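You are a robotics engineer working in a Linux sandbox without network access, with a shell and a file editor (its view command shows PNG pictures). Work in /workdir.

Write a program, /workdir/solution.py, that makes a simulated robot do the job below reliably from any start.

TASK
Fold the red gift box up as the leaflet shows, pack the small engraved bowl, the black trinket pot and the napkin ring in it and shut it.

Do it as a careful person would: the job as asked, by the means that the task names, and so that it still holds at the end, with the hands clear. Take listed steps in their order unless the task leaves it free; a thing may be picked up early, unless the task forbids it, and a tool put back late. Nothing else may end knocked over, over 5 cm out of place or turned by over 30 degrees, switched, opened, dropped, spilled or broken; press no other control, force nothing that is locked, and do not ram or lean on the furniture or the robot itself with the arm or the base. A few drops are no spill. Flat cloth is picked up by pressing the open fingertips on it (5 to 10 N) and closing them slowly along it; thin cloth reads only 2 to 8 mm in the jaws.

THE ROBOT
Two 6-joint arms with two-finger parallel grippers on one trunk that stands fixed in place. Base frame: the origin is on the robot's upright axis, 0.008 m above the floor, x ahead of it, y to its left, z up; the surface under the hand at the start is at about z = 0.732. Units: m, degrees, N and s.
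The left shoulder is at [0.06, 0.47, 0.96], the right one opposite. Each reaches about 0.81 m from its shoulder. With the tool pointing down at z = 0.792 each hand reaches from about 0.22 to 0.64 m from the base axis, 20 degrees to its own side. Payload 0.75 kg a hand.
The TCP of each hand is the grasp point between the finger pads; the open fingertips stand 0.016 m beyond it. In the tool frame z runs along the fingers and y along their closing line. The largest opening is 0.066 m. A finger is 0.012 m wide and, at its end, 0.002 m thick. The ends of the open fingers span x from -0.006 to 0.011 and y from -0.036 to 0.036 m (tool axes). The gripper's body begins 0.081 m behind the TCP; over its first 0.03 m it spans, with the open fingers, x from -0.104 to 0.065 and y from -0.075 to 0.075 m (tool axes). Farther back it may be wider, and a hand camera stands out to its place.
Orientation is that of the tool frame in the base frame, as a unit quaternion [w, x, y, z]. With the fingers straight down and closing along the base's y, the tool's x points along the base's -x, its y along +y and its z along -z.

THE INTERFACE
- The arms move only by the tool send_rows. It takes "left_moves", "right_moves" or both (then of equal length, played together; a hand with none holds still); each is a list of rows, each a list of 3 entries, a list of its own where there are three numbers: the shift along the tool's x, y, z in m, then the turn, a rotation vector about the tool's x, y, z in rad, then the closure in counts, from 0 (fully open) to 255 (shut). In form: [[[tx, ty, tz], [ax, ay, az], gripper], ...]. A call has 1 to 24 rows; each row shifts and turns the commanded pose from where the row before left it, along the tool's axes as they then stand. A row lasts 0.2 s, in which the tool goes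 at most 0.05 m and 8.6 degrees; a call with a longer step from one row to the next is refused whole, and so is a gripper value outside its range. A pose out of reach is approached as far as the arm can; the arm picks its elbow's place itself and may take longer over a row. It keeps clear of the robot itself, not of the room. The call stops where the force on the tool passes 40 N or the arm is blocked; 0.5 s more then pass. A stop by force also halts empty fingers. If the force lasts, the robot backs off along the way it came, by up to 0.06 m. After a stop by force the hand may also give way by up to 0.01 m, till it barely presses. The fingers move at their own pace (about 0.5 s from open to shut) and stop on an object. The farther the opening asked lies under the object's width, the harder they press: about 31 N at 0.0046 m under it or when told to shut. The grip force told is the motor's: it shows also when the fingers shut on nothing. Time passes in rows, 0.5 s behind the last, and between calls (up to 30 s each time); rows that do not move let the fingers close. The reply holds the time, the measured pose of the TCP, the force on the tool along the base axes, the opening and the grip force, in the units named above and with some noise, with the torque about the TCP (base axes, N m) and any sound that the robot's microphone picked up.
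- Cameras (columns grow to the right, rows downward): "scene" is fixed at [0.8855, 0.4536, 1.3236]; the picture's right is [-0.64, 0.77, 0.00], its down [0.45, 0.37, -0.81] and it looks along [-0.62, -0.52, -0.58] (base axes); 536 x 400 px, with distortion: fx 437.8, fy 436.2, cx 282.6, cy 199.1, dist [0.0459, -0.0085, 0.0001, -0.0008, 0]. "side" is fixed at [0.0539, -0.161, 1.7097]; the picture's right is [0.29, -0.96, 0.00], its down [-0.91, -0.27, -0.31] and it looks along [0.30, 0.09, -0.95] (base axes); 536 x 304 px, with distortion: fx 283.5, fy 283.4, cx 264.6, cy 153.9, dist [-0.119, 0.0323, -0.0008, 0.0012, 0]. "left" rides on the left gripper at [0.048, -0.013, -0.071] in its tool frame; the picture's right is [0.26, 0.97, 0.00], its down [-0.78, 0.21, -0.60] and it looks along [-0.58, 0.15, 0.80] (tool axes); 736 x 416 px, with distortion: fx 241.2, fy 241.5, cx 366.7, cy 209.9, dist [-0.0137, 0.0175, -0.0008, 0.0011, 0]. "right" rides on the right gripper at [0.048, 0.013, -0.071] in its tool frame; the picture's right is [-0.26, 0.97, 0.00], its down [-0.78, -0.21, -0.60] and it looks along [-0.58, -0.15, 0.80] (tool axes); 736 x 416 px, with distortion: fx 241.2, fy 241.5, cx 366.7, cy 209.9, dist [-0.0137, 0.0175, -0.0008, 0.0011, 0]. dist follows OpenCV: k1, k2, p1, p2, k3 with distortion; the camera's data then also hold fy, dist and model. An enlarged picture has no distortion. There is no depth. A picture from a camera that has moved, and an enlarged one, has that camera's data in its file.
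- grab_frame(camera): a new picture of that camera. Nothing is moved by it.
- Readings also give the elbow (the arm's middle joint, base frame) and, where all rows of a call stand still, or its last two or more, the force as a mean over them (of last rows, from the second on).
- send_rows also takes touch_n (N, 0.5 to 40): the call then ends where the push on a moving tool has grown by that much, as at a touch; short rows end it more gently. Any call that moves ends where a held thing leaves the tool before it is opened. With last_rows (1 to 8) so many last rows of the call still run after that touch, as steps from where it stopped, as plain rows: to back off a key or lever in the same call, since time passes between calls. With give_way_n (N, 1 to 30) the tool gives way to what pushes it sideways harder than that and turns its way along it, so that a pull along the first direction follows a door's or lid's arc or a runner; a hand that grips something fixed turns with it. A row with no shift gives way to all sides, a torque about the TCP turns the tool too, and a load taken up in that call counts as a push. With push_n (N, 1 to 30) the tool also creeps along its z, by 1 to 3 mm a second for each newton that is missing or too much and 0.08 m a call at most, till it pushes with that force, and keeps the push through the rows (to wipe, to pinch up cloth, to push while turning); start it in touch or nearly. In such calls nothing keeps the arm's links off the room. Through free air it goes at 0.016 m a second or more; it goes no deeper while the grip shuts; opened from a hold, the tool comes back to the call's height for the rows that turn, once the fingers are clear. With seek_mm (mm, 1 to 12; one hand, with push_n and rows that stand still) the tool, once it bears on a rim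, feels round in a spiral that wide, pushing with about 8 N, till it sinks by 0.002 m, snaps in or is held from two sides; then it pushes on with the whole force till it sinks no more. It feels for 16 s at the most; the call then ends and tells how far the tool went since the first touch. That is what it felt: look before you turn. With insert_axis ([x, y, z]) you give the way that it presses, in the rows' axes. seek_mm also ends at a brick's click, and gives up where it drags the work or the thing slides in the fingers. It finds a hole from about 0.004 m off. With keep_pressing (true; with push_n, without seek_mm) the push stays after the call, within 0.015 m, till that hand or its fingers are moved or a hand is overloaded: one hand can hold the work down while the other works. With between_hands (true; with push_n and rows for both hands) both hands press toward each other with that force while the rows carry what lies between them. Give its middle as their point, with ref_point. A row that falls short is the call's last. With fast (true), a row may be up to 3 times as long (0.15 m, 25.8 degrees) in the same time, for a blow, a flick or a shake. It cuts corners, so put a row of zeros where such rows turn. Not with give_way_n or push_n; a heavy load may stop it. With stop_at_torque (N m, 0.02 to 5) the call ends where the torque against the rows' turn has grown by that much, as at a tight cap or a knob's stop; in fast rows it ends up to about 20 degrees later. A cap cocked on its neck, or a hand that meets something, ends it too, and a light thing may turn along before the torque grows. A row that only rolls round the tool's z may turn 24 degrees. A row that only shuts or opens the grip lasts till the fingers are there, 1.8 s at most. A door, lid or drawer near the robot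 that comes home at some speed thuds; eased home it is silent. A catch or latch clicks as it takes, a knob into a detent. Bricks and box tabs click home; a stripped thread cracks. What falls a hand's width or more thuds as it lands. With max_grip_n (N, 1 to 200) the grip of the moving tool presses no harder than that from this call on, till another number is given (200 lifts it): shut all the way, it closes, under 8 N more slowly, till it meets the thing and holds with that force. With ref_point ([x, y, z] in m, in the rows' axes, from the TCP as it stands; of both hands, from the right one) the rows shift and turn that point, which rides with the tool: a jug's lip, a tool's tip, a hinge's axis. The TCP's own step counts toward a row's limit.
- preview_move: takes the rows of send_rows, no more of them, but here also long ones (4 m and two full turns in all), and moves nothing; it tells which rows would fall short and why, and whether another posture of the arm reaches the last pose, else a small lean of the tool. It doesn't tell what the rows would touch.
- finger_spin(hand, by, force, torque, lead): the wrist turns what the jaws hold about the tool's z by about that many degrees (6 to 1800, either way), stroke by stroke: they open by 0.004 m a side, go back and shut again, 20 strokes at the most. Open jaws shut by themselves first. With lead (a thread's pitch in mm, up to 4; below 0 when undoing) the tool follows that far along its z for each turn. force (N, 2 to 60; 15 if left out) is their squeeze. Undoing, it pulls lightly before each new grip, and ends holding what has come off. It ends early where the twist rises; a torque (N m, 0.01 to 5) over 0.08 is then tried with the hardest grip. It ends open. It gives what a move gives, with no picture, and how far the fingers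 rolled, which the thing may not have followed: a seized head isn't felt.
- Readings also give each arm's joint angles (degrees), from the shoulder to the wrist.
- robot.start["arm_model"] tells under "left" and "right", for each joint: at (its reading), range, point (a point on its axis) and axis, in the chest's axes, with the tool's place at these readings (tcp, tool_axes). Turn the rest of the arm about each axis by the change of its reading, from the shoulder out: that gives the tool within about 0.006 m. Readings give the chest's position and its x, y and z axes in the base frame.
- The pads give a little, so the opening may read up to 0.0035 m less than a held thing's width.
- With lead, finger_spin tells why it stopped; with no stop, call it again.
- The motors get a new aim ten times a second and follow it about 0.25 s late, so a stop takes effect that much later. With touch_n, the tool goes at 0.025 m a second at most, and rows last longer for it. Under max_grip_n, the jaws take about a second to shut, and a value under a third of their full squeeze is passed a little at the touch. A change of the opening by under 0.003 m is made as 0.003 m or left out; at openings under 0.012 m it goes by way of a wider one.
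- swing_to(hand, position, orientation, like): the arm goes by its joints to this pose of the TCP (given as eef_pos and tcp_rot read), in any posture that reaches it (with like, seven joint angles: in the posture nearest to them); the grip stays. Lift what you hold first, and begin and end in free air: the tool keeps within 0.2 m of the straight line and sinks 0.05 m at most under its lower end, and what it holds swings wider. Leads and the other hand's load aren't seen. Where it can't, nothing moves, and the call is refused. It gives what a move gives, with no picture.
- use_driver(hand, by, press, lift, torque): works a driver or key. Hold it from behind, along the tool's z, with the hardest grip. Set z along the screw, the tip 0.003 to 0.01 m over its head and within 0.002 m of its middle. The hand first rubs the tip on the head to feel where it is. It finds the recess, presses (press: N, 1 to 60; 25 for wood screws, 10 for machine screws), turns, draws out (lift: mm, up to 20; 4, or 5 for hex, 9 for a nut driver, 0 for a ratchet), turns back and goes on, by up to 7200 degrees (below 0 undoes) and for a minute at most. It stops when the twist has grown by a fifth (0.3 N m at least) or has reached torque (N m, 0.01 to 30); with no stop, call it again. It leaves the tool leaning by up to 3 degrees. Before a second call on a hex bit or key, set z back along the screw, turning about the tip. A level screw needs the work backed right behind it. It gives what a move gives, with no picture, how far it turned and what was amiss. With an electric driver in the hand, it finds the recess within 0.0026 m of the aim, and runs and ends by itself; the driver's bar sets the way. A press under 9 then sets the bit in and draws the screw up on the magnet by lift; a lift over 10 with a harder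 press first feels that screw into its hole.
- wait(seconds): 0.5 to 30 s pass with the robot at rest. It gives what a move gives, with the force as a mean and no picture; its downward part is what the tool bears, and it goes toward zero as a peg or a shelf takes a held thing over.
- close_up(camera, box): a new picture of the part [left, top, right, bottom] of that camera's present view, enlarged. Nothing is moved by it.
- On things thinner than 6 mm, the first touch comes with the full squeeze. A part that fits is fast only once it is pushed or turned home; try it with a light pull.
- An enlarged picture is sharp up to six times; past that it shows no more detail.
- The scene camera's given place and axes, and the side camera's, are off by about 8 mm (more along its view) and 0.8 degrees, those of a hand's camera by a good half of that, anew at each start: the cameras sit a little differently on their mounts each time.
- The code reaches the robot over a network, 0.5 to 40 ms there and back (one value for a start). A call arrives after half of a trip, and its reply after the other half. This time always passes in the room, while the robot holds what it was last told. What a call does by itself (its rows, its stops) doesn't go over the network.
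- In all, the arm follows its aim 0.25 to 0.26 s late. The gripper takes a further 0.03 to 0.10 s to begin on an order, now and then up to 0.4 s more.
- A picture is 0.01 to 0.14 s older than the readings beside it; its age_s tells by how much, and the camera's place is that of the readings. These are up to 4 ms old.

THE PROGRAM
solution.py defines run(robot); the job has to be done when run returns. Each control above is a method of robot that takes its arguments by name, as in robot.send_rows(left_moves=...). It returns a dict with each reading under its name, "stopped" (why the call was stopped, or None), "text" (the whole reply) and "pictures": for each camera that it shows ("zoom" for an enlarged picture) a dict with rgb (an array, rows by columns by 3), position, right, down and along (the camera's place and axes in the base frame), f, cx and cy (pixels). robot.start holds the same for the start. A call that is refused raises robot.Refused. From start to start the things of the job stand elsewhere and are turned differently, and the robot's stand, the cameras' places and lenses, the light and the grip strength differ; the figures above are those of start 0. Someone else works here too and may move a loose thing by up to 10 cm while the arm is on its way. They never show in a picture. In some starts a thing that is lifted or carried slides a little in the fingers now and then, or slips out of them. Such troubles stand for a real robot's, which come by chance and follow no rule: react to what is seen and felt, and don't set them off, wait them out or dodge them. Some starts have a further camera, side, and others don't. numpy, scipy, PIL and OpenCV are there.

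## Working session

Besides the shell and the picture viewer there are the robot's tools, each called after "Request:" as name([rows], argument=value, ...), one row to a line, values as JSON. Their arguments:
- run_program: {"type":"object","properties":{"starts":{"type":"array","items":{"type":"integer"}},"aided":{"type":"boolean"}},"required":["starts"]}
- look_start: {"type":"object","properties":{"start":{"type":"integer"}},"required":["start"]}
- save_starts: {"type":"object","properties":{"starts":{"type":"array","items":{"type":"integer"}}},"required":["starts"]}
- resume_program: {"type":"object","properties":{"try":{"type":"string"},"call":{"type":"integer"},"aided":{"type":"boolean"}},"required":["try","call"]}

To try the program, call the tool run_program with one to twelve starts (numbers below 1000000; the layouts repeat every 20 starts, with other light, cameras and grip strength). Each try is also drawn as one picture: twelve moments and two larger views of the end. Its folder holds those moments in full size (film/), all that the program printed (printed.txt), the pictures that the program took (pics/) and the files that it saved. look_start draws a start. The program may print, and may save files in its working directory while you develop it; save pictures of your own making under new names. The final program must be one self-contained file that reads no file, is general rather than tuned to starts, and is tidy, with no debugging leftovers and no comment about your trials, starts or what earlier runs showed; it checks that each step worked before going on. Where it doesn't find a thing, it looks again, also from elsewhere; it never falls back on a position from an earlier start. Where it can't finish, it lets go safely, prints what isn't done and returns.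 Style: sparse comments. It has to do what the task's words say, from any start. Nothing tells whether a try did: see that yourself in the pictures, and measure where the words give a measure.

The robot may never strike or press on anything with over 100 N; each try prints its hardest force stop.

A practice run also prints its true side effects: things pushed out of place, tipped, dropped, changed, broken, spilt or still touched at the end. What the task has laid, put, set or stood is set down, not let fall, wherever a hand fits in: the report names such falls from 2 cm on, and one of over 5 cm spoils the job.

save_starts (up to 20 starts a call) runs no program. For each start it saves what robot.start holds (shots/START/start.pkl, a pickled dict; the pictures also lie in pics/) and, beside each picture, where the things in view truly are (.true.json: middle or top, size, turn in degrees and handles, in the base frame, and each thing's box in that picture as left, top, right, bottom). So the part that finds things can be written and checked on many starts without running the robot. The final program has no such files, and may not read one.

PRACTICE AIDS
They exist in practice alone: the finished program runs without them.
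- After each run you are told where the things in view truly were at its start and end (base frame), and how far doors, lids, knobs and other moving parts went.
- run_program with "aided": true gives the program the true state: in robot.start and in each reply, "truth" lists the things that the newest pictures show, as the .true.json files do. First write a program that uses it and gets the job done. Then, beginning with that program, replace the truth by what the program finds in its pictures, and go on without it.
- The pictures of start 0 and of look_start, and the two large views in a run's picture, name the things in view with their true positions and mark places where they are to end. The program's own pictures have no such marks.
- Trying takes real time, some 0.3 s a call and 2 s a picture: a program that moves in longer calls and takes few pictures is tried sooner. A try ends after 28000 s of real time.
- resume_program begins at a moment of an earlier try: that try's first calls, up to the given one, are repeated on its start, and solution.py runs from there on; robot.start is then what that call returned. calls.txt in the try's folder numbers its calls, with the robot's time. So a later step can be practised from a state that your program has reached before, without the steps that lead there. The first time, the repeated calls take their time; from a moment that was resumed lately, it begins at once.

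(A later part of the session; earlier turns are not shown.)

Request:
run_program(starts=[724,726,727], aided=true)

```text
start 724: the program ran to its end; ended at 846 s after 419 calls; force stops 1, the hardest at 40 N; side effects: none; picture: runs/124_start724/film.png
truly, at the start (base frame, m): red gift box middle [0.415, 0.158, 0.745], turned 16.0 degrees; small engraved bowl middle [0.299, -0.177, 0.756], turned -69.0 degrees; red gift box inside top [0.414, 0.16, 0.746], turned 16.0 degrees; black trinket pot middle [0.413, -0.122, 0.754], turned -136.0 degrees; napkin ring middle [0.62, -0.077, 0.755], turned -170.0 degrees; red gift box back wall middle [0.384, 0.267, 0.745], turned to -0.0 degrees (shut 90.0, open 0.0); red gift box left back ear middle [0.265, 0.232, 0.745], turned to 0.0 degrees (shut 90.0, open 0.0); red gift box left side middle [0.296, 0.124, 0.745], turned to 0.0 degrees (shut 90.0, open 0.0); red gift box left front ear middle [0.327, 0.016, 0.745], turned to -0.0 degrees (shut 90.0, open 0.0); red gift box inner wall middle [0.462, -0.008, 0.745], turned to -0.0 degrees (shut 90.0, open 0.0); red gift box lid middle [0.354, 0.371, 0.745], turned to 0.0 degrees (shut 90.0, open 0.0); red gift box right back ear middle [0.502, 0.3, 0.745], turned to 0.0 degrees (shut 90.0, open 0.0); red gift box wall top middle [0.454, 0.02, 0.745], turned to -0.0 degrees (shut 90.0, open 0.0); red gift box right side middle [0.533, 0.192, 0.745], turned to 0.0 degrees (shut 90.0, open 0.0); red gift box front wall middle [0.446, 0.049, 0.745], turned to -0.0 degrees (shut 90.0, open 0.0); red gift box left lid wing middle [0.245, 0.343, 0.745], turned to 0.0 degrees (shut 90.0, open 0.0)
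truly, at the end (base frame, m): red gift box middle [0.371, -0.012, 0.745], turned -2.0 degrees; small engraved bowl middle [0.326, -0.38, 0.756], turned -65.0 degrees; red gift box inside top [0.371, -0.01, 0.746], turned -2.0 degrees; black trinket pot middle [0.419, -0.369, 0.754], turned -136.0 degrees; napkin ring middle [0.54, -0.373, 0.755], turned -139.0 degrees; red gift box wall top middle [0.368, -0.095, 0.798], turned to 92.4 degrees (shut 90.0, open 0.0); red gift box left front ear middle [0.301, -0.093, 0.772], turned to 89.6 degrees (shut 90.0, open 0.0); red gift box front wall middle [0.368, -0.098, 0.772], turned to 89.5 degrees (shut 90.0, open 0.0); red gift box inner wall middle [0.369, -0.091, 0.772], turned to 86.8 degrees (shut 90.0, open 0.0); red gift box right back ear middle [0.44, 0.072, 0.772], turned to 84.7 degrees (shut 90.0, open 0.0); red gift box left back ear middle [0.305, 0.076, 0.772], turned to 85.1 degrees (shut 90.0, open 0.0); red gift box back wall middle [0.374, 0.102, 0.745], turned to -0.0 degrees (shut 90.0, open 0.0); red gift box lid middle [0.377, 0.21, 0.745], turned to 0.0 degrees (shut 90.0, open 0.0); red gift box right front ear middle [0.436, -0.097, 0.772], turned to 89.6 degrees (shut 90.0, open 0.0); red gift box left side middle [0.274, -0.009, 0.772], turned to 89.6 degrees (shut 90.0, open 0.0); red gift box right lid wing middle [0.489, 0.21, 0.745], turned to 0.2 degrees (shut 90.0, open 0.0)
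truly, parts that move: red gift box back wall turns from 90 (shut) to 0 (open) degrees: -0 at the start, -0.2 to 0.1 on the way, -0 at the end; red gift box left back ear turns from 90 (shut) to 0 (open) degrees: 0 at the start, -23.5 to 145.3 on the way, 85.1 at the end; red gift box left side turns from 90 (shut) to 0 (open) degrees: 0 at the start, 0 to 144.7 on the way, 89.6 at the end; red gift box left front ear turns from 90 (shut) to 0 (open) degrees: -0 at the start, -23.5 to 144.9 on the way, 89.6 at the end; red gift box inner wall turns from 90 (shut) to 0 (open) degrees: -0 at the start, -0 to 99.5 on the way, 86.8 at the end; red gift box lid turns from 90 (shut) to 0 (open) degrees: 0 at the start, -0.1 to 0.1 on the way, 0 at the end; red gift box right back ear turns from 90 (shut) to 0 (open) degrees: 0 at the start, -24.2 to 147.8 on the way, 84.7 at the end; red gift box wall top turns from 90 (shut) to 0 (open) degrees: -0 at the start, -0.4 to 100.3 on the way, 92.4 at the end
STOP 102 lay_out>bring>shove row 8 (left hand):  40 N
Trouble: the box isn't where it was
END F=90 T=92

start 726: the program ran to its end; ended at 2585 s after 1266 calls; force stops 0; side effects: none; picture: runs/124_start726/film.png
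truly, at the start (base frame, m): red gift box middle [0.381, 0.123, 0.739], turned -1.0 degrees; small engraved bowl middle [0.375, -0.149, 0.75], turned -117.0 degrees; red gift box inside top [0.381, 0.125, 0.741], turned -1.0 degrees; black trinket pot middle [0.471, -0.169, 0.749], turned 127.0 degrees; napkin ring middle [0.579, -0.065, 0.75], turned -116.0 degrees; red gift box left side middle [0.257, 0.125, 0.739], turned to 0.0 degrees (shut 90.0, open 0.0); red gift box front wall middle [0.379, 0.01, 0.739], turned to -0.0 degrees (shut 90.0, open 0.0); red gift box back wall middle [0.382, 0.237, 0.739], turned to -0.0 degrees (shut 90.0, open 0.0); red gift box left front ear middle [0.256, 0.012, 0.739], turned to -0.0 degrees (shut 90.0, open 0.0); red gift box left back ear middle [0.259, 0.237, 0.739], turned to 0.0 degrees (shut 90.0, open 0.0); red gift box wall top middle [0.379, -0.02, 0.739], turned to -0.0 degrees (shut 90.0, open 0.0); red gift box inner wall middle [0.379, -0.049, 0.739], turned to -0.0 degrees (shut 90.0, open 0.0); red gift box right side middle [0.504, 0.122, 0.739], turned to 0.0 degrees (shut 90.0, open 0.0); red gift box right front ear middle [0.502, 0.01, 0.739], turned to -0.0 degrees (shut 90.0, open 0.0); red gift box right back ear middle [0.505, 0.235, 0.739], turned to 0.0 degrees (shut 90.0, open 0.0); red gift box lid middle [0.383, 0.345, 0.739], turned to 0.0 degrees (shut 90.0, open 0.0)
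truly, at the end (base frame, m): red gift box middle [0.367, -0.005, 0.739], turned 4.0 degrees; small engraved bowl middle [0.373, -0.362, 0.75], turned -119.0 degrees; red gift box inside top [0.367, -0.003, 0.741], turned 4.0 degrees; black trinket pot middle [0.472, -0.358, 0.749], turned 128.0 degrees; napkin ring middle [0.555, -0.448, 0.75], turned -115.0 degrees; red gift box lid flap middle [0.344, 0.319, 0.739], turned to 0.1 degrees (shut 90.0, open 0.0); red gift box left lid wing middle [0.239, 0.212, 0.739], turned to 0.1 degrees (shut 90.0, open 0.0); red gift box lid middle [0.352, 0.216, 0.739], turned to 0.0 degrees (shut 90.0, open 0.0); red gift box inner wall middle [0.379, -0.177, 0.741], turned to -1.1 degrees (shut 90.0, open 0.0); red gift box right lid wing middle [0.464, 0.227, 0.739], turned to 0.1 degrees (shut 90.0, open 0.0); red gift box wall top middle [0.377, -0.147, 0.739], turned to 4.1 degrees (shut 90.0, open 0.0); red gift box left front ear middle [0.302, -0.096, 0.77], turned to 83.7 degrees (shut 90.0, open 0.0); red gift box left back ear middle [0.29, 0.076, 0.77], turned to 85.3 degrees (shut 90.0, open 0.0); red gift box back wall middle [0.359, 0.108, 0.739], turned to -0.0 degrees (shut 90.0, open 0.0); red gift box front wall middle [0.375, -0.118, 0.739], turned to -0.0 degrees (shut 90.0, open 0.0); red gift box right back ear middle [0.434, 0.086, 0.771], turned to 84.5 degrees (shut 90.0, open 0.0)
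truly, parts that move: red gift box left side turns from 90 (shut) to 0 (open) degrees: 0 at the start, 0 to 146 on the way, 81.9 at the end; red gift box front wall turns from 90 (shut) to 0 (open) degrees: -0 at the start, -0 to 3.4 on the way, -0 at the end; red gift box back wall turns from 90 (shut) to 0 (open) degrees: -0 at the start, -1.3 to 0.2 on the way, -0 at the end; red gift box left front ear turns from 90 (shut) to 0 (open) degrees: -0 at the start, -27.3 to 144 on the way, 83.7 at the end; red gift box left back ear turns from 90 (shut) to 0 (open) degrees: 0 at the start, -27.2 to 146.1 on the way, 85.3 at the end; red gift box wall top turns from 90 (shut) to 0 (open) degrees: -0 at the start, -0 to 19.4 on the way, 4.1 at the end; red gift box inner wall turns from 90 (shut) to 0 (open) degrees: -0 at the start, -1.7 to 14.7 on the way, -1.1 at the end; red gift box right side turns from 90 (shut) to 0 (open) degrees: 0 at the start, 0 to 143.6 on the way, 77.6 at the end
Trouble: the front wall can't be raised
Trouble: the front wall can't be raised
Trouble: the front wall can't be raised
Trouble: the front wall can't be raised
Trouble: the front wall can't be raised
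Trouble: the box isn't where it was
Trouble: the box isn't where it was
Trouble: the front wall can't be raised
Not done 7 the front wall
END T=4

start 727: the program ran to its end; ended at 830 s after 415 calls; force stops 0; side effects: none; picture: runs/124_start727/film.png
truly, at the start (base frame, m): red gift box middle [0.428, 0.134, 0.751], turned 0.0 degrees; small engraved bowl middle [0.379, -0.136, 0.761], turned -74.0 degrees; red gift box inside top [0.428, 0.136, 0.752], turned 0.0 degrees; black trinket pot middle [0.472, -0.155, 0.761], turned -124.0 degrees; napkin ring middle [0.607, -0.096, 0.761], turned -65.0 degrees; red gift box back wall middle [0.427, 0.247, 0.751], turned to -0.0 degrees (shut 90.0, open 0.0); red gift box left back ear middle [0.304, 0.246, 0.751], turned to 0.0 degrees (shut 90.0, open 0.0); red gift box left side middle [0.305, 0.133, 0.751], turned to 0.0 degrees (shut 90.0, open 0.0); red gift box lid middle [0.426, 0.355, 0.751], turned to 0.0 degrees (shut 90.0, open 0.0); red gift box left lid wing middle [0.314, 0.358, 0.751], turned to 0.0 degrees (shut 90.0, open 0.0); red gift box front wall middle [0.429, 0.021, 0.751], turned to -0.0 degrees (shut 90.0, open 0.0); red gift box left front ear middle [0.306, 0.021, 0.751], turned to -0.0 degrees (shut 90.0, open 0.0); red gift box right back ear middle [0.55, 0.248, 0.751], turned to 0.0 degrees (shut 90.0, open 0.0); red gift box right side middle [0.551, 0.135, 0.751], turned to 0.0 degrees (shut 90.0, open 0.0); red gift box wall top middle [0.429, -0.009, 0.751], turned to -0.0 degrees (shut 90.0, open 0.0); red gift box inner wall middle [0.429, -0.038, 0.751], turned to -0.0 degrees (shut 90.0, open 0.0)
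truly, at the end (base frame, m): red gift box middle [0.385, -0.006, 0.751], turned 2.0 degrees; small engraved bowl middle [0.38, -0.379, 0.761], turned -72.0 degrees; red gift box inside top [0.385, -0.004, 0.752], turned 2.0 degrees; black trinket pot middle [0.53, -0.373, 0.761], turned -122.0 degrees; napkin ring middle [0.336, -0.47, 0.761], turned -36.0 degrees; red gift box wall top middle [0.388, -0.089, 0.804], turned to 92.0 degrees (shut 90.0, open 0.0); red gift box left front ear middle [0.32, -0.092, 0.778], turned to 89.6 degrees (shut 90.0, open 0.0); red gift box front wall middle [0.388, -0.093, 0.777], turned to 89.5 degrees (shut 90.0, open 0.0); red gift box inner wall middle [0.388, -0.085, 0.777], turned to 87.2 degrees (shut 90.0, open 0.0); red gift box right back ear middle [0.449, 0.082, 0.778], turned to 86.4 degrees (shut 90.0, open 0.0); red gift box left back ear middle [0.315, 0.077, 0.778], turned to 86.0 degrees (shut 90.0, open 0.0); red gift box back wall middle [0.381, 0.107, 0.751], turned to -0.0 degrees (shut 90.0, open 0.0); red gift box lid middle [0.377, 0.215, 0.751], turned to 0.0 degrees (shut 90.0, open 0.0); red gift box right front ear middle [0.455, -0.087, 0.778], turned to 89.6 degrees (shut 90.0, open 0.0); red gift box left side middle [0.288, -0.009, 0.777], turned to 89.5 degrees (shut 90.0, open 0.0); red gift box right lid wing middle [0.49, 0.223, 0.751], turned to 0.1 degrees (shut 90.0, open 0.0)
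truly, parts that move: red gift box back wall turns from 90 (shut) to 0 (open) degrees: -0 at the start, -0.7 to 0.1 on the way, -0 at the end; red gift box left back ear turns from 90 (shut) to 0 (open) degrees: 0 at the start, -27.9 to 146.9 on the way, 86 at the end; red gift box left side turns from 90 (shut) to 0 (open) degrees: 0 at the start, 0 to 146.7 on the way, 89.5 at the end; red gift box lid turns from 90 (shut) to 0 (open) degrees: 0 at the start, -0.1 to 0.1 on the way, 0 at the end; red gift box left lid wing turns from 90 (shut) to 0 (open) degrees: 0 at the start, 0 to 0.1 on the way, 0.1 at the end; red gift box front wall turns from 90 (shut) to 0 (open) degrees: -0 at the start, -0 to 90.5 on the way, 89.5 at the end; red gift box left front ear turns from 90 (shut) to 0 (open) degrees: -0 at the start, -27.9 to 144.9 on the way, 89.6 at the end; red gift box right back ear turns from 90 (shut) to 0 (open) degrees: 0 at the start, -27 to 149.7 on the way, 86.4 at the end
Trouble: a thing isn't where it was
END F=90 T=92
```

```bash
cd /workdir && cp bak/final_123.py solution.py; for s in 724 726 727; do echo == $s; grep -E "seat_tabs|SOUND|STOP|tabs>|rocked" runs/124_start$s/log.txt | grep -v ^high | sed -E 's/ r\[.*w([0-9]+) \|/ rw\1/' | cut -c1-110; done; grep -E "shove|hove>|see .*box" runs/124_start724/log.txt | head -14 | cut -c1-150
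```

```text
== 724
STOP 102 lay_out>bring>shove row 8 (left hand):  40 N
SOUND heard: click, click
400 rocked rw8 F=90 I=100 T=81 box=374,-13,745y-1 fS=89 nS=89
401 .at_tabs>let_go P0,0,0 l[-7,59,21] e[-2,2,-2] F[-2,3,7][3,-4,-3] w0 rw8 box=372,-14,745y-1
403 .tabs>seat_tabs P0,0,0 l[-74,-83,68] e[-2,1,0] F[-2,1,0][-3,10,0] w0 rw8 
404 .seat_tabs>land P0,0,-14 l[-75,-82,56] e[-2,3,-1] F[-2,2,-13][2,-4,20] w0 rw8 box=372,-15,745y-1
405 .seat_tabs>grip P0,0,-14 l[-75,-82,56] e[-3,3,-1] F[-2,2,-11][3,-4,16] w0 rw9 I=98 T=83
406 .tabs>seat_tabs P0,0,-17 l[-75,-82,56] e[-3,3,-1] F[-1,2,-15][5,-8,17] w0 rw9 I=97 T=84
407 .tabs>seat_tabs P0,0,-20 l[-76,-81,56] e[-3,3,-2] F[-2,2,-17][6,-15,21] w0 rw9 I=93 T=88
408 .tabs>seat_tabs P0,0,-23 l[-76,-81,55] e[-3,3,-2] F[-2,3,-18][4,-9,23] w0 rw9 I=92 T=89 box=372,-14,745y-1
409 .tabs>seat_tabs P0,0,-26 l[-76,-81,55] e[-3,4,-2] F[-1,2,-21][5,-7,27] w0 rw9 I=91 T=90
410 .tabs>rest>rest P0,0,-26 l[-76,-81,55] e[-4,4,-2] F[-1,1,-23][4,-6,33] w0 rw9 I=88 T=92 fS=90 nS=90
411 .seat_tabs>grip P0,0,-26 l[-76,-80,55] e[-4,5,-2] F[-1,1,-20][3,-7,30] w0 rw34 F=91 I=87
412 .tabs>seat_tabs P0,0,0 l[-84,-15,77] e[-1,-1,-1] F[4,-3,-5][3,-8,-2] w0 rw34 F=90 box=371,-12,745y-2
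== 726
== 727
397 rocked rw8 F=90 I=110 T=70 box=385,-7,751y2 fS=88 nS=89
398 .at_tabs>let_go P0,0,0 l[-1,53,24] e[1,-1,1] F[-3,3,5][4,-5,-4] w0 rw8 
400 .tabs>seat_tabs P0,0,0 l[-73,-82,67] e[0,1,-2] F[-1,0,-1][-2,9,0] w0 rw8 T=71
401 .seat_tabs>land P0,0,-14 l[-73,-82,56] e[0,1,-1] F[0,0,-14][5,-10,20] w0 rw8 I=109
SOUND heard: click, click
402 .seat_tabs>grip P0,0,-14 l[-73,-81,55] e[0,2,-2] F[-1,1,-12][3,-3,15] w0 rw9 I=100 T=81 fS=89
403 .tabs>seat_tabs P0,0,-17 l[-73,-81,55] e[0,2,-2] F[-1,1,-16][6,-14,22] w0 rw9 I=98 T=82
404 .tabs>seat_tabs P0,0,-20 l[-73,-81,55] e[0,2,-3] F[-1,1,-18][6,-10,22] w0 rw9 I=96 T=84
405 .tabs>seat_tabs P0,0,-23 l[-73,-80,54] e[0,2,-3] F[-1,0,-21][6,-12,20] w0 rw9 I=95 T=86
406 .tabs>seat_tabs P0,0,-26 l[-73,-80,54] e[0,2,-3] F[-1,0,-24][9,-19,29] w0 rw9 I=92 T=88 box=385,-6,751y2
407 .tabs>rest>rest P0,0,-26 l[-73,-80,54] e[-1,3,-3] F[-1,1,-23][7,-17,30] w0 rw9 I=90 T=91
408 .seat_tabs>grip P0,0,-26 l[-73,-80,54] e[-1,3,-4] F[-1,1,-23][7,-14,32] w0 rw34 I=87 T=92 fS=90 nS=90
409 .tabs>seat_tabs P0,0,0 l[-81,-11,78] e[1,1,0] F[1,-2,-9][2,-7,-3] w0 rw34 
96 see 0.97 422,162,744y16  | bowl=326,-380,756 box=415,158,745y16 pot=419,-369,754 ring=540,-373,755
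98 .ing>shove>land P0,0,-12 l[-37,262,1] e[-2,2,-1] F[0,0,-17][-2,1,26] w0 r[-55,-108,149] e[-2,-1,1] F[-2,-2,7][-6,-10,0] w66 | 
100 .ing>shove>land P0,0,-12 l[-37,262,1] e[-2,2,-1] F[0,0,-17][1,1,28] w0 r[-36,-117,2] e[-1,-2,-1] F[0,1,-12][1,-1,13] w0 | 
101 .ut>bring>shove P5,0,-12 l[-90,198,1] e[-26,15,0] F[-3,-4,-6][0,13,22] w0 r[-132,-185,2] e[35,-7,-1] F[0,1,-13][8,8,8] w0 | box=372,90,745y12
STOP 102 lay_out>bring>shove row 8 (left hand):  40 N
102 .ut>bring>shove P5,0,-12 l[-87,187,1] e[-22,4,0] F[0,0,-7][4,0,5] w1 r[-149,-192,2] e[18,-14,-1] F[1,2,-8][-5,-4,4] w0 | box=368,77,745y9
112 see 0.09 422,162,744y16  | box=368,77,745y10
133 .ing>shove>land P0,0,-12 l[-1,262,1] e[-1,2,-1] F[0,0,-20][2,-2,15] w0 r[-2,-121,147] e[0,0,-1] F[1,2,-4][0,-1,2] w66 | 
135 .ing>shove>land P0,0,-12 l[-1,262,1] e[-1,2,-1] F[0,0,-16][2,-2,14] w0 r[-35,-116,0] e[0,-1,-1] F[0,1,-19][5,4,18] w0 | 
136 .ut>bring>shove P5,0,-12 l[11,239,1] e[2,-2,-1] F[2,2,3][-12,1,14] w0 r[-92,-126,0] e[-5,-3,-1] F[-1,2,-16][9,6,6] w0 | box=347,60,745y4
137 .g>shove>let_go P0,0,0 l[10,240,21] e[-1,1,0] F[0,1,11][0,0,-3] w0 r[-93,-127,21] e[-1,-1,1] F[0,0,7][0,1,-4] w0 | 
175 .ing>shove>land P0,0,-12 l[-2,263,1] e[-2,3,-1] F[1,0,-19][1,-1,15] w0 r[-1,-119,149] e[0,1,1] F[2,3,-4][5,7,0] w66 | 
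177 .ing>shove>land P0,0,-12 l[-2,263,1] e[-2,3,-1] F[0,0,-18][2,-1,13] w0 r[-37,-117,0] e[-2,-2,-1] F[1,0,-14][3,4,19] w0 | 
178 .ap>bring>shove P5,0,-12 l[13,255,1] e[3,-1,-1] F[2,2,1][-8,2,9] w0 r[-59,-119,0] e[-5,-3,-1] F[-2,2,-14][8,4,6] w0 | box=337,57,745y3
```

```bash
cd /workdir; ls runs/124_start726; tail -n 120 runs/124_start726/log.txt | cut -c1-220
```

```text
00_0.pkl
01_28.pkl
02_90.pkl
03_133.pkl
04_166.pkl
05_209.pkl
06_236.pkl
07_255.pkl
calls.txt
film
film.png
log.txt
pics
printed.txt
see095.pkl
see1003.pkl
see1018.pkl
see1022.pkl
see1026.pkl
see1034.pkl
see1042.pkl
see105.pkl
see1050.pkl
see1065.pkl
see1069.pkl
see1073.pkl
see1081.pkl
see1089.pkl
see1097.pkl
see1105.pkl
see1111.pkl
see1131.pkl
see1150.pkl
see1169.pkl
see1188.pkl
see1207.pkl
see1226.pkl
see1245.pkl
see137.pkl
see142.pkl
see158.pkl
see165.pkl
see170.pkl
see178.pkl
see183.pkl
see201.pkl
see208.pkl
see213.pkl
see221.pkl
see225.pkl
see235.pkl
see240.pkl
see244.pkl
see254.pkl
see259.pkl
see263.pkl
see271.pkl
see277.pkl
see293.pkl
see302.pkl
see311.pkl
see320.pkl
see329.pkl
see338.pkl
see353.pkl
see365.pkl
see369.pkl
see377.pkl
see383.pkl
see392.pkl
see401.pkl
see410.pkl
see419.pkl
see428.pkl
see437.pkl
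see446.pkl
see458.pkl
see462.pkl
see470.pkl
see478.pkl
see486.pkl
see492.pkl
see510.pkl
see529.pkl
see538.pkl
see547.pkl
see556.pkl
see565.pkl
see585.pkl
see609.pkl
see613.pkl
see619.pkl
see639.pkl
see659.pkl
see679.pkl
see700.pkl
see720.pkl
see740.pkl
see760.pkl
see784.pkl
see788.pkl
see796.pkl
see804.pkl
see812.pkl
see818.pkl
see838.pkl
see857.pkl
see876.pkl
see895.pkl
see914.pkl
see933.pkl
see952.pkl
see975.pkl
see979.pkl
see987.pkl
see995.pkl
solution.py
lifted inner 24
293 see 0.91 384,-9,739y0 F-1 T1 I8 | I=-2 T=4 box=379,-6,739y1
302 see 0.93 384,-9,739y0 F-1 T2 I8 | 
311 see 0.92 384,-9,739y0 F-1 T1 I10 | 
320 see 0.92 383,-8,739y0 F-1 T1 I9 | box=379,-5,739y1
329 see 0.92 384,-8,739y0 F-1 T1 I9 | box=379,-5,739y2
338 see 0.93 383,-8,739y1 F-1 T1 I8 | 
lifted inner 20
353 see 0.87 386,-4,739y2 F-1 T1 I10 | I=-1 T=5 box=381,-1,739y3
Trouble: the front wall can't be raised
365 see 0.94 383,-1,739y2 F-1 T1 I10 | box=379,2,739y3
369 see 0.93 383,0,739y3 I10 | 
377 see 0.92 384,-5,739y1 I10 | box=380,-2,739y2
383 see 0.93 384,-5,739y1 F-1 T1 I9 | 
392 see 0.93 384,-5,739y1 F-1 T1 I10 | 
401 see 0.92 384,-5,739y1 F-1 T1 I10 | box=379,-1,739y2
410 see 0.94 384,-4,739y1 F-1 T1 I9 | 
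419 see 0.93 383,-4,739y1 F-1 T-0 I11 | 
428 see 0.93 383,-3,739y1 F-1 T0 I11 | box=378,0,739y2
437 see 0.93 382,-3,739y1 F-1 T0 I9 | box=378,1,739y2
446 see 0.92 382,-2,739y1 F-1 T-1 I12 | 
Trouble: the front wall can't be raised
458 see 0.95 380,1,739y1 F-1 T0 I9 | box=376,5,739y2
462 see 0.94 380,2,739y1 T1 I9 | 
470 see 0.95 381,-1,739y1 T1 I9 | box=377,2,739y2
478 see 0.95 381,-2,739y1 T1 I9 | box=377,0,739y2
486 see 0.94 389,-7,739y1 I9 | box=385,-4,739y2
492 see 0.93 390,-7,739y1 F0 T1 I5 | 
lifted inner 20
510 see 0.95 389,-8,739y1 F-0 T1 I5 | box=385,-5,739y2
lifted inner 20
529 see 0.93 389,-9,739y1 F-1 T-0 I9 | box=384,-5,739y2
538 see 0.92 388,-8,739y1 F-1 T0 I9 | 
547 see 0.94 388,-8,739y1 F-0 T-0 I9 | box=384,-4,739y2
556 see 0.93 388,-7,739y1 F-1 T-0 I9 | box=383,-3,739y2
565 see 0.92 387,-5,739y1 F-1 T0 I8 | box=383,-2,739y2
lifted inner 18
585 see 0.93 386,-6,739y1 F-0 T0 I7 | box=381,-2,739y2
lifted inner 18
Trouble: the front wall can't be raised
609 see 0.94 384,-4,739y1 F-1 T-0 I8 | box=380,-1,739y2 nBE=85
613 see 0.94 383,-4,739y2 I9 | 
619 see 0.92 384,-4,739y1 F-0 T1 I6 | box=379,0,739y2
lifted inner 20
639 see 0.92 383,-4,739y2 F-1 T0 I8 | box=378,-1,739y3
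lifted inner 19
659 see 0.94 382,-5,739y2 F-0 T0 I7 | box=378,-2,739y3
lifted inner 20
679 see 0.92 381,-6,739y2 F-1 T0 I8 | box=377,-2,739y3
lifted inner 19
700 see 0.93 380,-6,739y2 F-1 T-0 I9 | I=-2 T=4 box=376,-2,739y3
lifted inner 19
720 see 0.92 380,-7,739y2 F-1 T-0 I9 | box=375,-3,739y3
lifted inner 19
740 see 0.93 379,-8,739y2 F-1 T-0 I9 | box=375,-4,739y3
lifted inner 19
760 see 0.92 379,-8,739y2 F-1 T-0 I8 | I=-1 box=374,-5,739y3
lifted inner 18
Trouble: the front wall can't be raised
784 see 0.94 376,-5,739y2 F-1 T-0 I6 | box=372,-2,739y3 fFE=86
788 see 0.94 376,-4,739y2 I7 | 
796 see 0.94 376,-1,739y1 I7 | box=372,2,739y2
804 see 0.95 376,-1,739y2 I7 | 
812 see 0.95 385,-9,739y2 I7 | box=382,-6,739y2
818 see 0.90 386,-10,739y1 F-1 T-0 I10 | 
lifted inner 19
838 see 0.90 385,-12,739y1 F-1 T-0 I9 | box=381,-8,739y2
lifted inner 18
857 see 0.91 385,-12,739y2 F-1 T-0 I8 | box=380,-8,739y3
lifted inner 17
876 see 0.90 384,-13,739y2 F-2 T-1 I10 | box=379,-9,739y3
lifted inner 17
895 see 0.89 383,-13,739y2 F-1 T-0 I9 | box=378,-10,739y3
lifted inner 17
914 see 0.92 382,-14,739y2 F-1 T-1 I9 | box=377,-10,739y3
lifted inner 17
933 see 0.91 381,-14,739y2 F-1 T-0 I9 | box=376,-11,739y3
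lifted inner 16
952 see 0.91 379,-14,739y2 F-1 T1 I6 | box=375,-11,739y3
lifted inner 16
Trouble: the front wall can't be raised
975 see 0.95 375,-10,739y2 F-1 T-1 I8 | box=371,-6,739y3
979 see 0.95 374,-9,739y2 I9 | 
987 see 0.86 376,-12,739y3 I9 nS86 | box=372,-9,739y3 nS=69
995 see 0.94 360,-5,739y2 I9 | box=357,-2,739y3 nS=86
1003 see 0.18 398,-14,739y0 I9 | box=359,-6,739y3
Trouble: the box isn't where it was
1018 see 0.92 363,-9,739y2 T-1 I7 | 
1022 see 0.90 363,-10,739y2 F-1 T-0 I7 | 
1026 see 0.94 363,-9,739y2 I8 | 
1034 see 0.86 365,-11,739y2 I8 nS86 | box=361,-8,739y3 nS=72
1042 see 0.93 360,-3,739y2 I8 | box=356,0,739y3 nS=86
1050 see 0.19 398,-16,739y0 I8 | box=359,-5,739y4 nS=85
Trouble: the box isn't where it was
1065 see 0.92 363,-7,739y3 I7 | 
1069 see 0.94 363,-8,739y3 F-0 T0 I6 | 
1073 see 0.94 363,-7,739y3 I6 | 
1081 see 0.86 367,-8,739y2 I6 nS85 | box=364,-6,739y3 nS=70
1089 see 0.95 360,-4,739y3 I7 | box=357,-2,739y4 nS=86
1097 see 0.94 366,-8,739y3 I7 | box=362,-5,739y4
1105 see 0.95 382,-9,739y2 I6 | box=379,-6,739y3
1111 see 0.91 383,-9,739y2 F-1 T1 I6 | box=378,-5,739y3
lifted inner 18
1131 see 0.90 382,-10,739y2 F-2 T0 I8 | box=378,-6,739y3
lifted inner 17
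1150 see 0.90 382,-11,739y2 F-2 T-0 I9 | box=377,-8,739y3
lifted inner 16
1169 see 0.90 381,-12,739y2 F-2 T-0 I9 | box=376,-9,739y3
lifted inner 16
1188 see 0.89 380,-12,739y2 F-1 T-0 I9 | box=375,-9,739y3
lifted inner 16
1207 see 0.90 378,-13,739y3 F-1 T-0 I9 | box=374,-9,739y4
lifted inner 16
1226 see 0.89 378,-13,739y3 F-2 T-0 I9 | box=373,-9,739y4
lifted inner 17
1245 see 0.90 377,-12,739y3 F-2 T0 I8 | box=372,-9,739y4 fBE=84
lifted inner 18
Trouble: the front wall can't be raised
Not done 7 the front wall
END T=4
```

```bash
cd /workdir; cat src/j_job.py
```

```text
from i_hands import *  # BUILD-DROP


# Where the box lies for its folds: x, y, and a point of its frame that needs table under it and room from the robot.
FAR_SIDE_PLACE = (0.345, 0.06)
NEAR_SIDE_PLACE = (0.402, -0.03, mm(-155, 30, 0))
WALLS_PLACE = (0.373, -0.005)
FRONT_PLACE = (0.388, -0.01)
FAR_WING_PLACE = (0.355, -0.09)
LID_PLACE = (0.392, -0.1, mm(-143, 210, 0))
BEYOND_FAR_SIDE = mm(210, 32, 75)

# A flap that is lifted off the table. `lift` and `sweep` say where the right hand holds (x, y) and where along the edge
# the left hand works, in mm; `leans` are the right hand's, then the left's along the edge and outward.
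Flap = collections.namedtuple("Flap", "place length lift sweep leans overbend least")
FLAPS = {"far_side": Flap(FAR_SIDE_PLACE, WALL, (-55, 50, 60), (-55, 5, 60), (28, 12, 5), 150, 74),
         "near_side": Flap(NEAR_SIDE_PLACE, WALL, (52, 15, 30), (52, -15, 60), (21, 0, 5), 150, 74),
         "far_wing": Flap(FAR_WING_PLACE, 0.046, (-18, 181, 208), (-15, 172, 265), (31, 10, 5), 152, 89),
         "near_wing": Flap(LID_PLACE, 0.046, (18, 181, 208), (0, 170, 265), (32, 10, 5), 156, 89),
         "tuck": Flap(LID_PLACE, 0.0444, (0, 180, 0), (0, 180, 0), (32, 0, 28), 132, 72)}
SPOTS = np.array([mm(-50, 28, 1.6), mm(50, 28, 1.6), mm(0, -28, 1.6)])


class Job(Hands):
    """The steps of the job. Each looks at what it has done and tells whether it worked."""

    def place_for(self, x, y, touch=None):
        """A place for the box, turned a little and drawn in where the leaflet stands near."""
        needs, spare = carried(panel_poses(np.eye(4), self.angles)), 0.003
        if self.angles["far_side"] < 60:
            needs, spare = np.vstack([needs, BEYOND_FAR_SIDE]), 0.012
        places = []
        for yaw in range(-4, 9, 2):
            T = pose(turn(Z, yaw), [x, y, self.frame[2, 3]])
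            if touch is not None:
                short = max(x + touch[0] - apply(T, touch)[0], 0.008 - apply(inv(self.edge) @ T, touch)[0])
                T = shifted(T, [short, -1.2 * max(0.0, short), 0])
            lack = max(0.0, 0.012 - self.leaflet_gap(apply(T, needs)))
            places.append((lack + 0.0006 * abs(yaw), shifted(T, -min(lack, spare) * X)))
        return min(places, key=lambda place: place[0])[1]

    def is_at(self, target, slack):
        off = inv(target) @ self.frame
        errors = [apply(off, 0.05 * Y)[0] / 0.004, off[1, 3] / 0.007, bearing(off[:3, 0]) / 1.7]
        return np.abs(errors).max() < slack

    def look_over(self, *folded):
        self.see([self.look(self.right, -0.1), self.look(self.left, 0.13)], *folded)

    def bring(self, place, slack=1):
        aim = target = self.place_for(*place)
        flat = self.angles["far_side"] < 60
        for tries in range(7):
            self.look_over()
            if self.is_at(target, (2.5 if flat else slack) + 0.15 * tries):
                return
            if tries > 1:
                aim = shifted(aim, np.clip(0.8 * (target - self.frame)[:3, 3], -0.01, 0.01))
            (self.shove if flat else self.drag)(aim)
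        raise Failed("the box can't be brought into place")

    def lay_out(self):
        self.bring(FAR_SIDE_PLACE)
        return self.refine()

    def fold_flap(self, name):
        flap, view = FLAPS[name], 0.1 if "side" in name else 0.25
        self.bring(flap.place, 3 if name == "tuck" else 1)
        top = flap.overbend
        for bite in (9, 11, 13, 13):
            if self.angles[name] >= flap.least:
                break
            if self.angles[name] < 25:
                self.hold_and_see(flap.lift[:2], flap.leans[0], view + 0.07)
                self.lift_flap(self.left, name, flap.lift[2] / 1000, flap.length, 38, bite)
            elif self.angles[name] > 60:
                top = min(168, top + 1.3 * (flap.least + 4 - self.angles[name]))
            self.hold_and_see(flap.sweep[:2], flap.leans[0], view + 0.05)
            self.sweep_flap(name, flap.sweep[2] / 1000, flap.length, top, *flap.leans[1:])
            for ear in (k for k in FOLDS if PANELS[k][0] == name):
                self.angles[ear], self.doubts[ear] = -11.0, 4
            self.see([self.look(self.left, view)], name)
        self.let_go(self.right)
        return self.angles[name] >= flap.least

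    def hold_and_see(self, point, lean, view):
        self.look(self.left, view)
        if self.right.press.any():
            self.let_go(self.right)
        self.hold(self.right, point, lean)
        self.see([self.shot(self.left)])

    def fold_ears(self, arm, least):
        end = "_back_ear" if arm is self.left else "_front_ear"
        ears = {"far" + end: 1, "near" + end: -1}
        self.bring(WALLS_PLACE, 2.5)
        if self.angles["front"] > 80:
            self.hold_wall(-83, 20, 20)
        else:
            self.hold(self.other(arm), (0, -45 * arm.side), 28, 18)
        self.see([self.look(arm, 0.07 * arm.side)], *ears)
        for name, sx in ears.items():
            if self.angles[name] < least:
                self.fold_ear(arm, sx)
        self.see([self.look(arm, 0.07 * arm.side)], *ears)
        self.let_go(self.other(arm))
        return min(self.angles[name] for name in ears) >= least

    def see_front(self):
        """Measure the front wall, and tell whether it stands locked."""
        x, y, _ = self.frame[:3, 3]
        self.doubts.update(top=3, inner=3)
        self.see([self.look(self.right, -0.1, 0.17), self.view(self.right, x - 0.06, y - 0.14, 0.15, 0, -5, 35)], "front")
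        return self.angles["front"] > 72 and self.clicks > 0

    def raise_front(self):
        for bite in (8, 10, 12, 12, 12, 12, 12, 12):
            self.see_front()
            if self.angles["top"] + self.angles["inner"] > 55:
                return
            if apply(panel_poses(np.eye(4), self.angles)["inner"], mm(0, -196, 0))[2] < 0.006:
                self.lift_flap(self.right, "inner", 0.0, 0.0495, 50, bite)
            elif self.angles["front"] < 20:
                self.push_front()
            else:
                self.crease_top()
        raise Failed("the front wall can't be raised")

    def fold_front(self):
        if not self.see_front():
            self.bring(FRONT_PLACE, 1.5)
            self.hold(self.left, (0, 60), 26)
            self.raise_front()
            for sx in (1, -1):
                self.right_side(sx)
            self.see_front()
            heard = self.clicks
            self.roll_front()
            self.rock_wall()
            self.seat_tabs(heard)
            self.look(self.left, 0.13)
            self.angles.update(front=90, top=90, inner=90)
            if not self.see_front():
                return False
        for name in ("front", "top", "inner", "far_front_ear", "near_front_ear", "far_side", "near_side"):
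            self.angles[name], self.doubts[name] = 89.5, 0.3
        return True

    def see_lid(self):
        """Measure the back wall and the lid from the side."""
        y = self.frame[1, 3]
        self.park(self.left)
        shots = [self.view(self.left, 0.25, y + out, 0.23, -10, 5, heading) for out, heading in ((0.25, -40), (0.17, -20))]
        self.angles = search_wall(shots, self.frame, self.angles, "back")
        self.doubts["back"] = self.doubts["lid"] = 2
        self.see(shots)
        self.park(self.left)

    def raise_back(self):
        if "back" not in self.doubts:
            self.bring(LID_PLACE, 2.5)
        self.hold(self.right, (0, -15), 18)
        self.see_lid()
        if self.angles["back"] < 12:
            self.crease_back()
            self.see_lid()
        if self.angles["back"] > 12:
            self.raise_lid()
            self.rest(7)
            self.go(self.left, *[self.on_lid(back, 10) for back in (70, 55, 40, 28)])
            self.see_lid()
        self.let_go(self.right)
        return self.angles["back"] > 30

    def packed(self):
        """The middles of the rims that show in the box."""
        shots = [self.look(self.right, y) for y in (-0.06, -0.01)]
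        self.see(shots)
        xs, ys = (np.arange(v - 0.11, v + 0.11, 0.001) for v in self.frame[:2, 3])
        rims = find_rims(shots, xs, ys, self.table + CARD + RIM_HEIGHT)
        return [centre for _, centre, _ in rims if np.abs(apply(inv(self.frame), centre)).max() < 0.08]

    def pack(self):
        packed = self.packed()
        if len(packed) < 3:
            self.find_items(3 - len(packed))
        while self.items and len(packed) < 3:
            held, opening = self.pick(self.items[-1])
            self.items.pop()
            spots = apply(self.frame, SPOTS if opening > 0.03 else SPOTS[::-1])
            spot = max(spots, key=lambda spot: min([0.06] + [np.linalg.norm((spot - c)[:2]) for c in packed]))
            self.put(held, opening, spot, packed + self.items)
            packed = self.packed()
        return len(packed) >= 3

    def shut(self):
        self.see([self.look(self.right, -0.1)])
        self.hold_wall(-87, 35, 13)
        self.see_lid()
        self.raise_lid()
        self.tuck_in()
        self.park(self.right)
        self.park(self.left)
        self.rest(10)
        self.see_lid()
        return self.angles["back"] + self.angles["lid"] > 175

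    def withdraw(self):
        """Set down what is held, let go of the card and take both hands clear."""
        for arm in self.arms.values():
            arm.relax()
        moves = [self.put_back] + [functools.partial(move, arm) for move in (self.back_off, self.park)
                                   for arm in self.arms.values()]
        for move in moves:
            with contextlib.suppress(Failed, self.robot.Refused):
                move()

    def attempt(self, step, *details):
        lost = False
        for _ in range(8):
            try:
                if lost:
                    self.search()
                lost = False
                if step(*details):
                    return True
            except (Failed, self.robot.Refused) as trouble:
                print("Trouble:", trouble)
                self.withdraw()
                lost = isinstance(trouble, Lost)
        return False

    def steps(self):
        return [("finding the box", self.survey),
                ("making room", self.clear_table),
                ("laying the box straight", self.lay_out),
                ("the far side", self.fold_flap, "far_side"),
                ("the near side", self.fold_flap, "near_side"),
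                ("the back ears", self.fold_ears, self.left, 75),
                ("the front ears", self.fold_ears, self.right, 80),
                ("the front wall", self.fold_front),
                ("squaring the back ears", self.fold_ears, self.left, 86),
                ("the far lid wing", self.fold_flap, "far_wing"),
                ("the near lid wing", self.fold_flap, "near_wing"),
                ("the lid flap", self.fold_flap, "tuck"),
                ("the back wall", self.raise_back),
                ("packing", self.pack),
                ("shutting the lid", self.shut)]


def run(robot):
    job = Job(robot)
    steps = job.steps()
    while steps and job.attempt(*steps[0][1:]):
        steps.pop(0)
    if steps:
        job.withdraw()
        print("Not done:", ", ".join(step[0] for step in steps))
```

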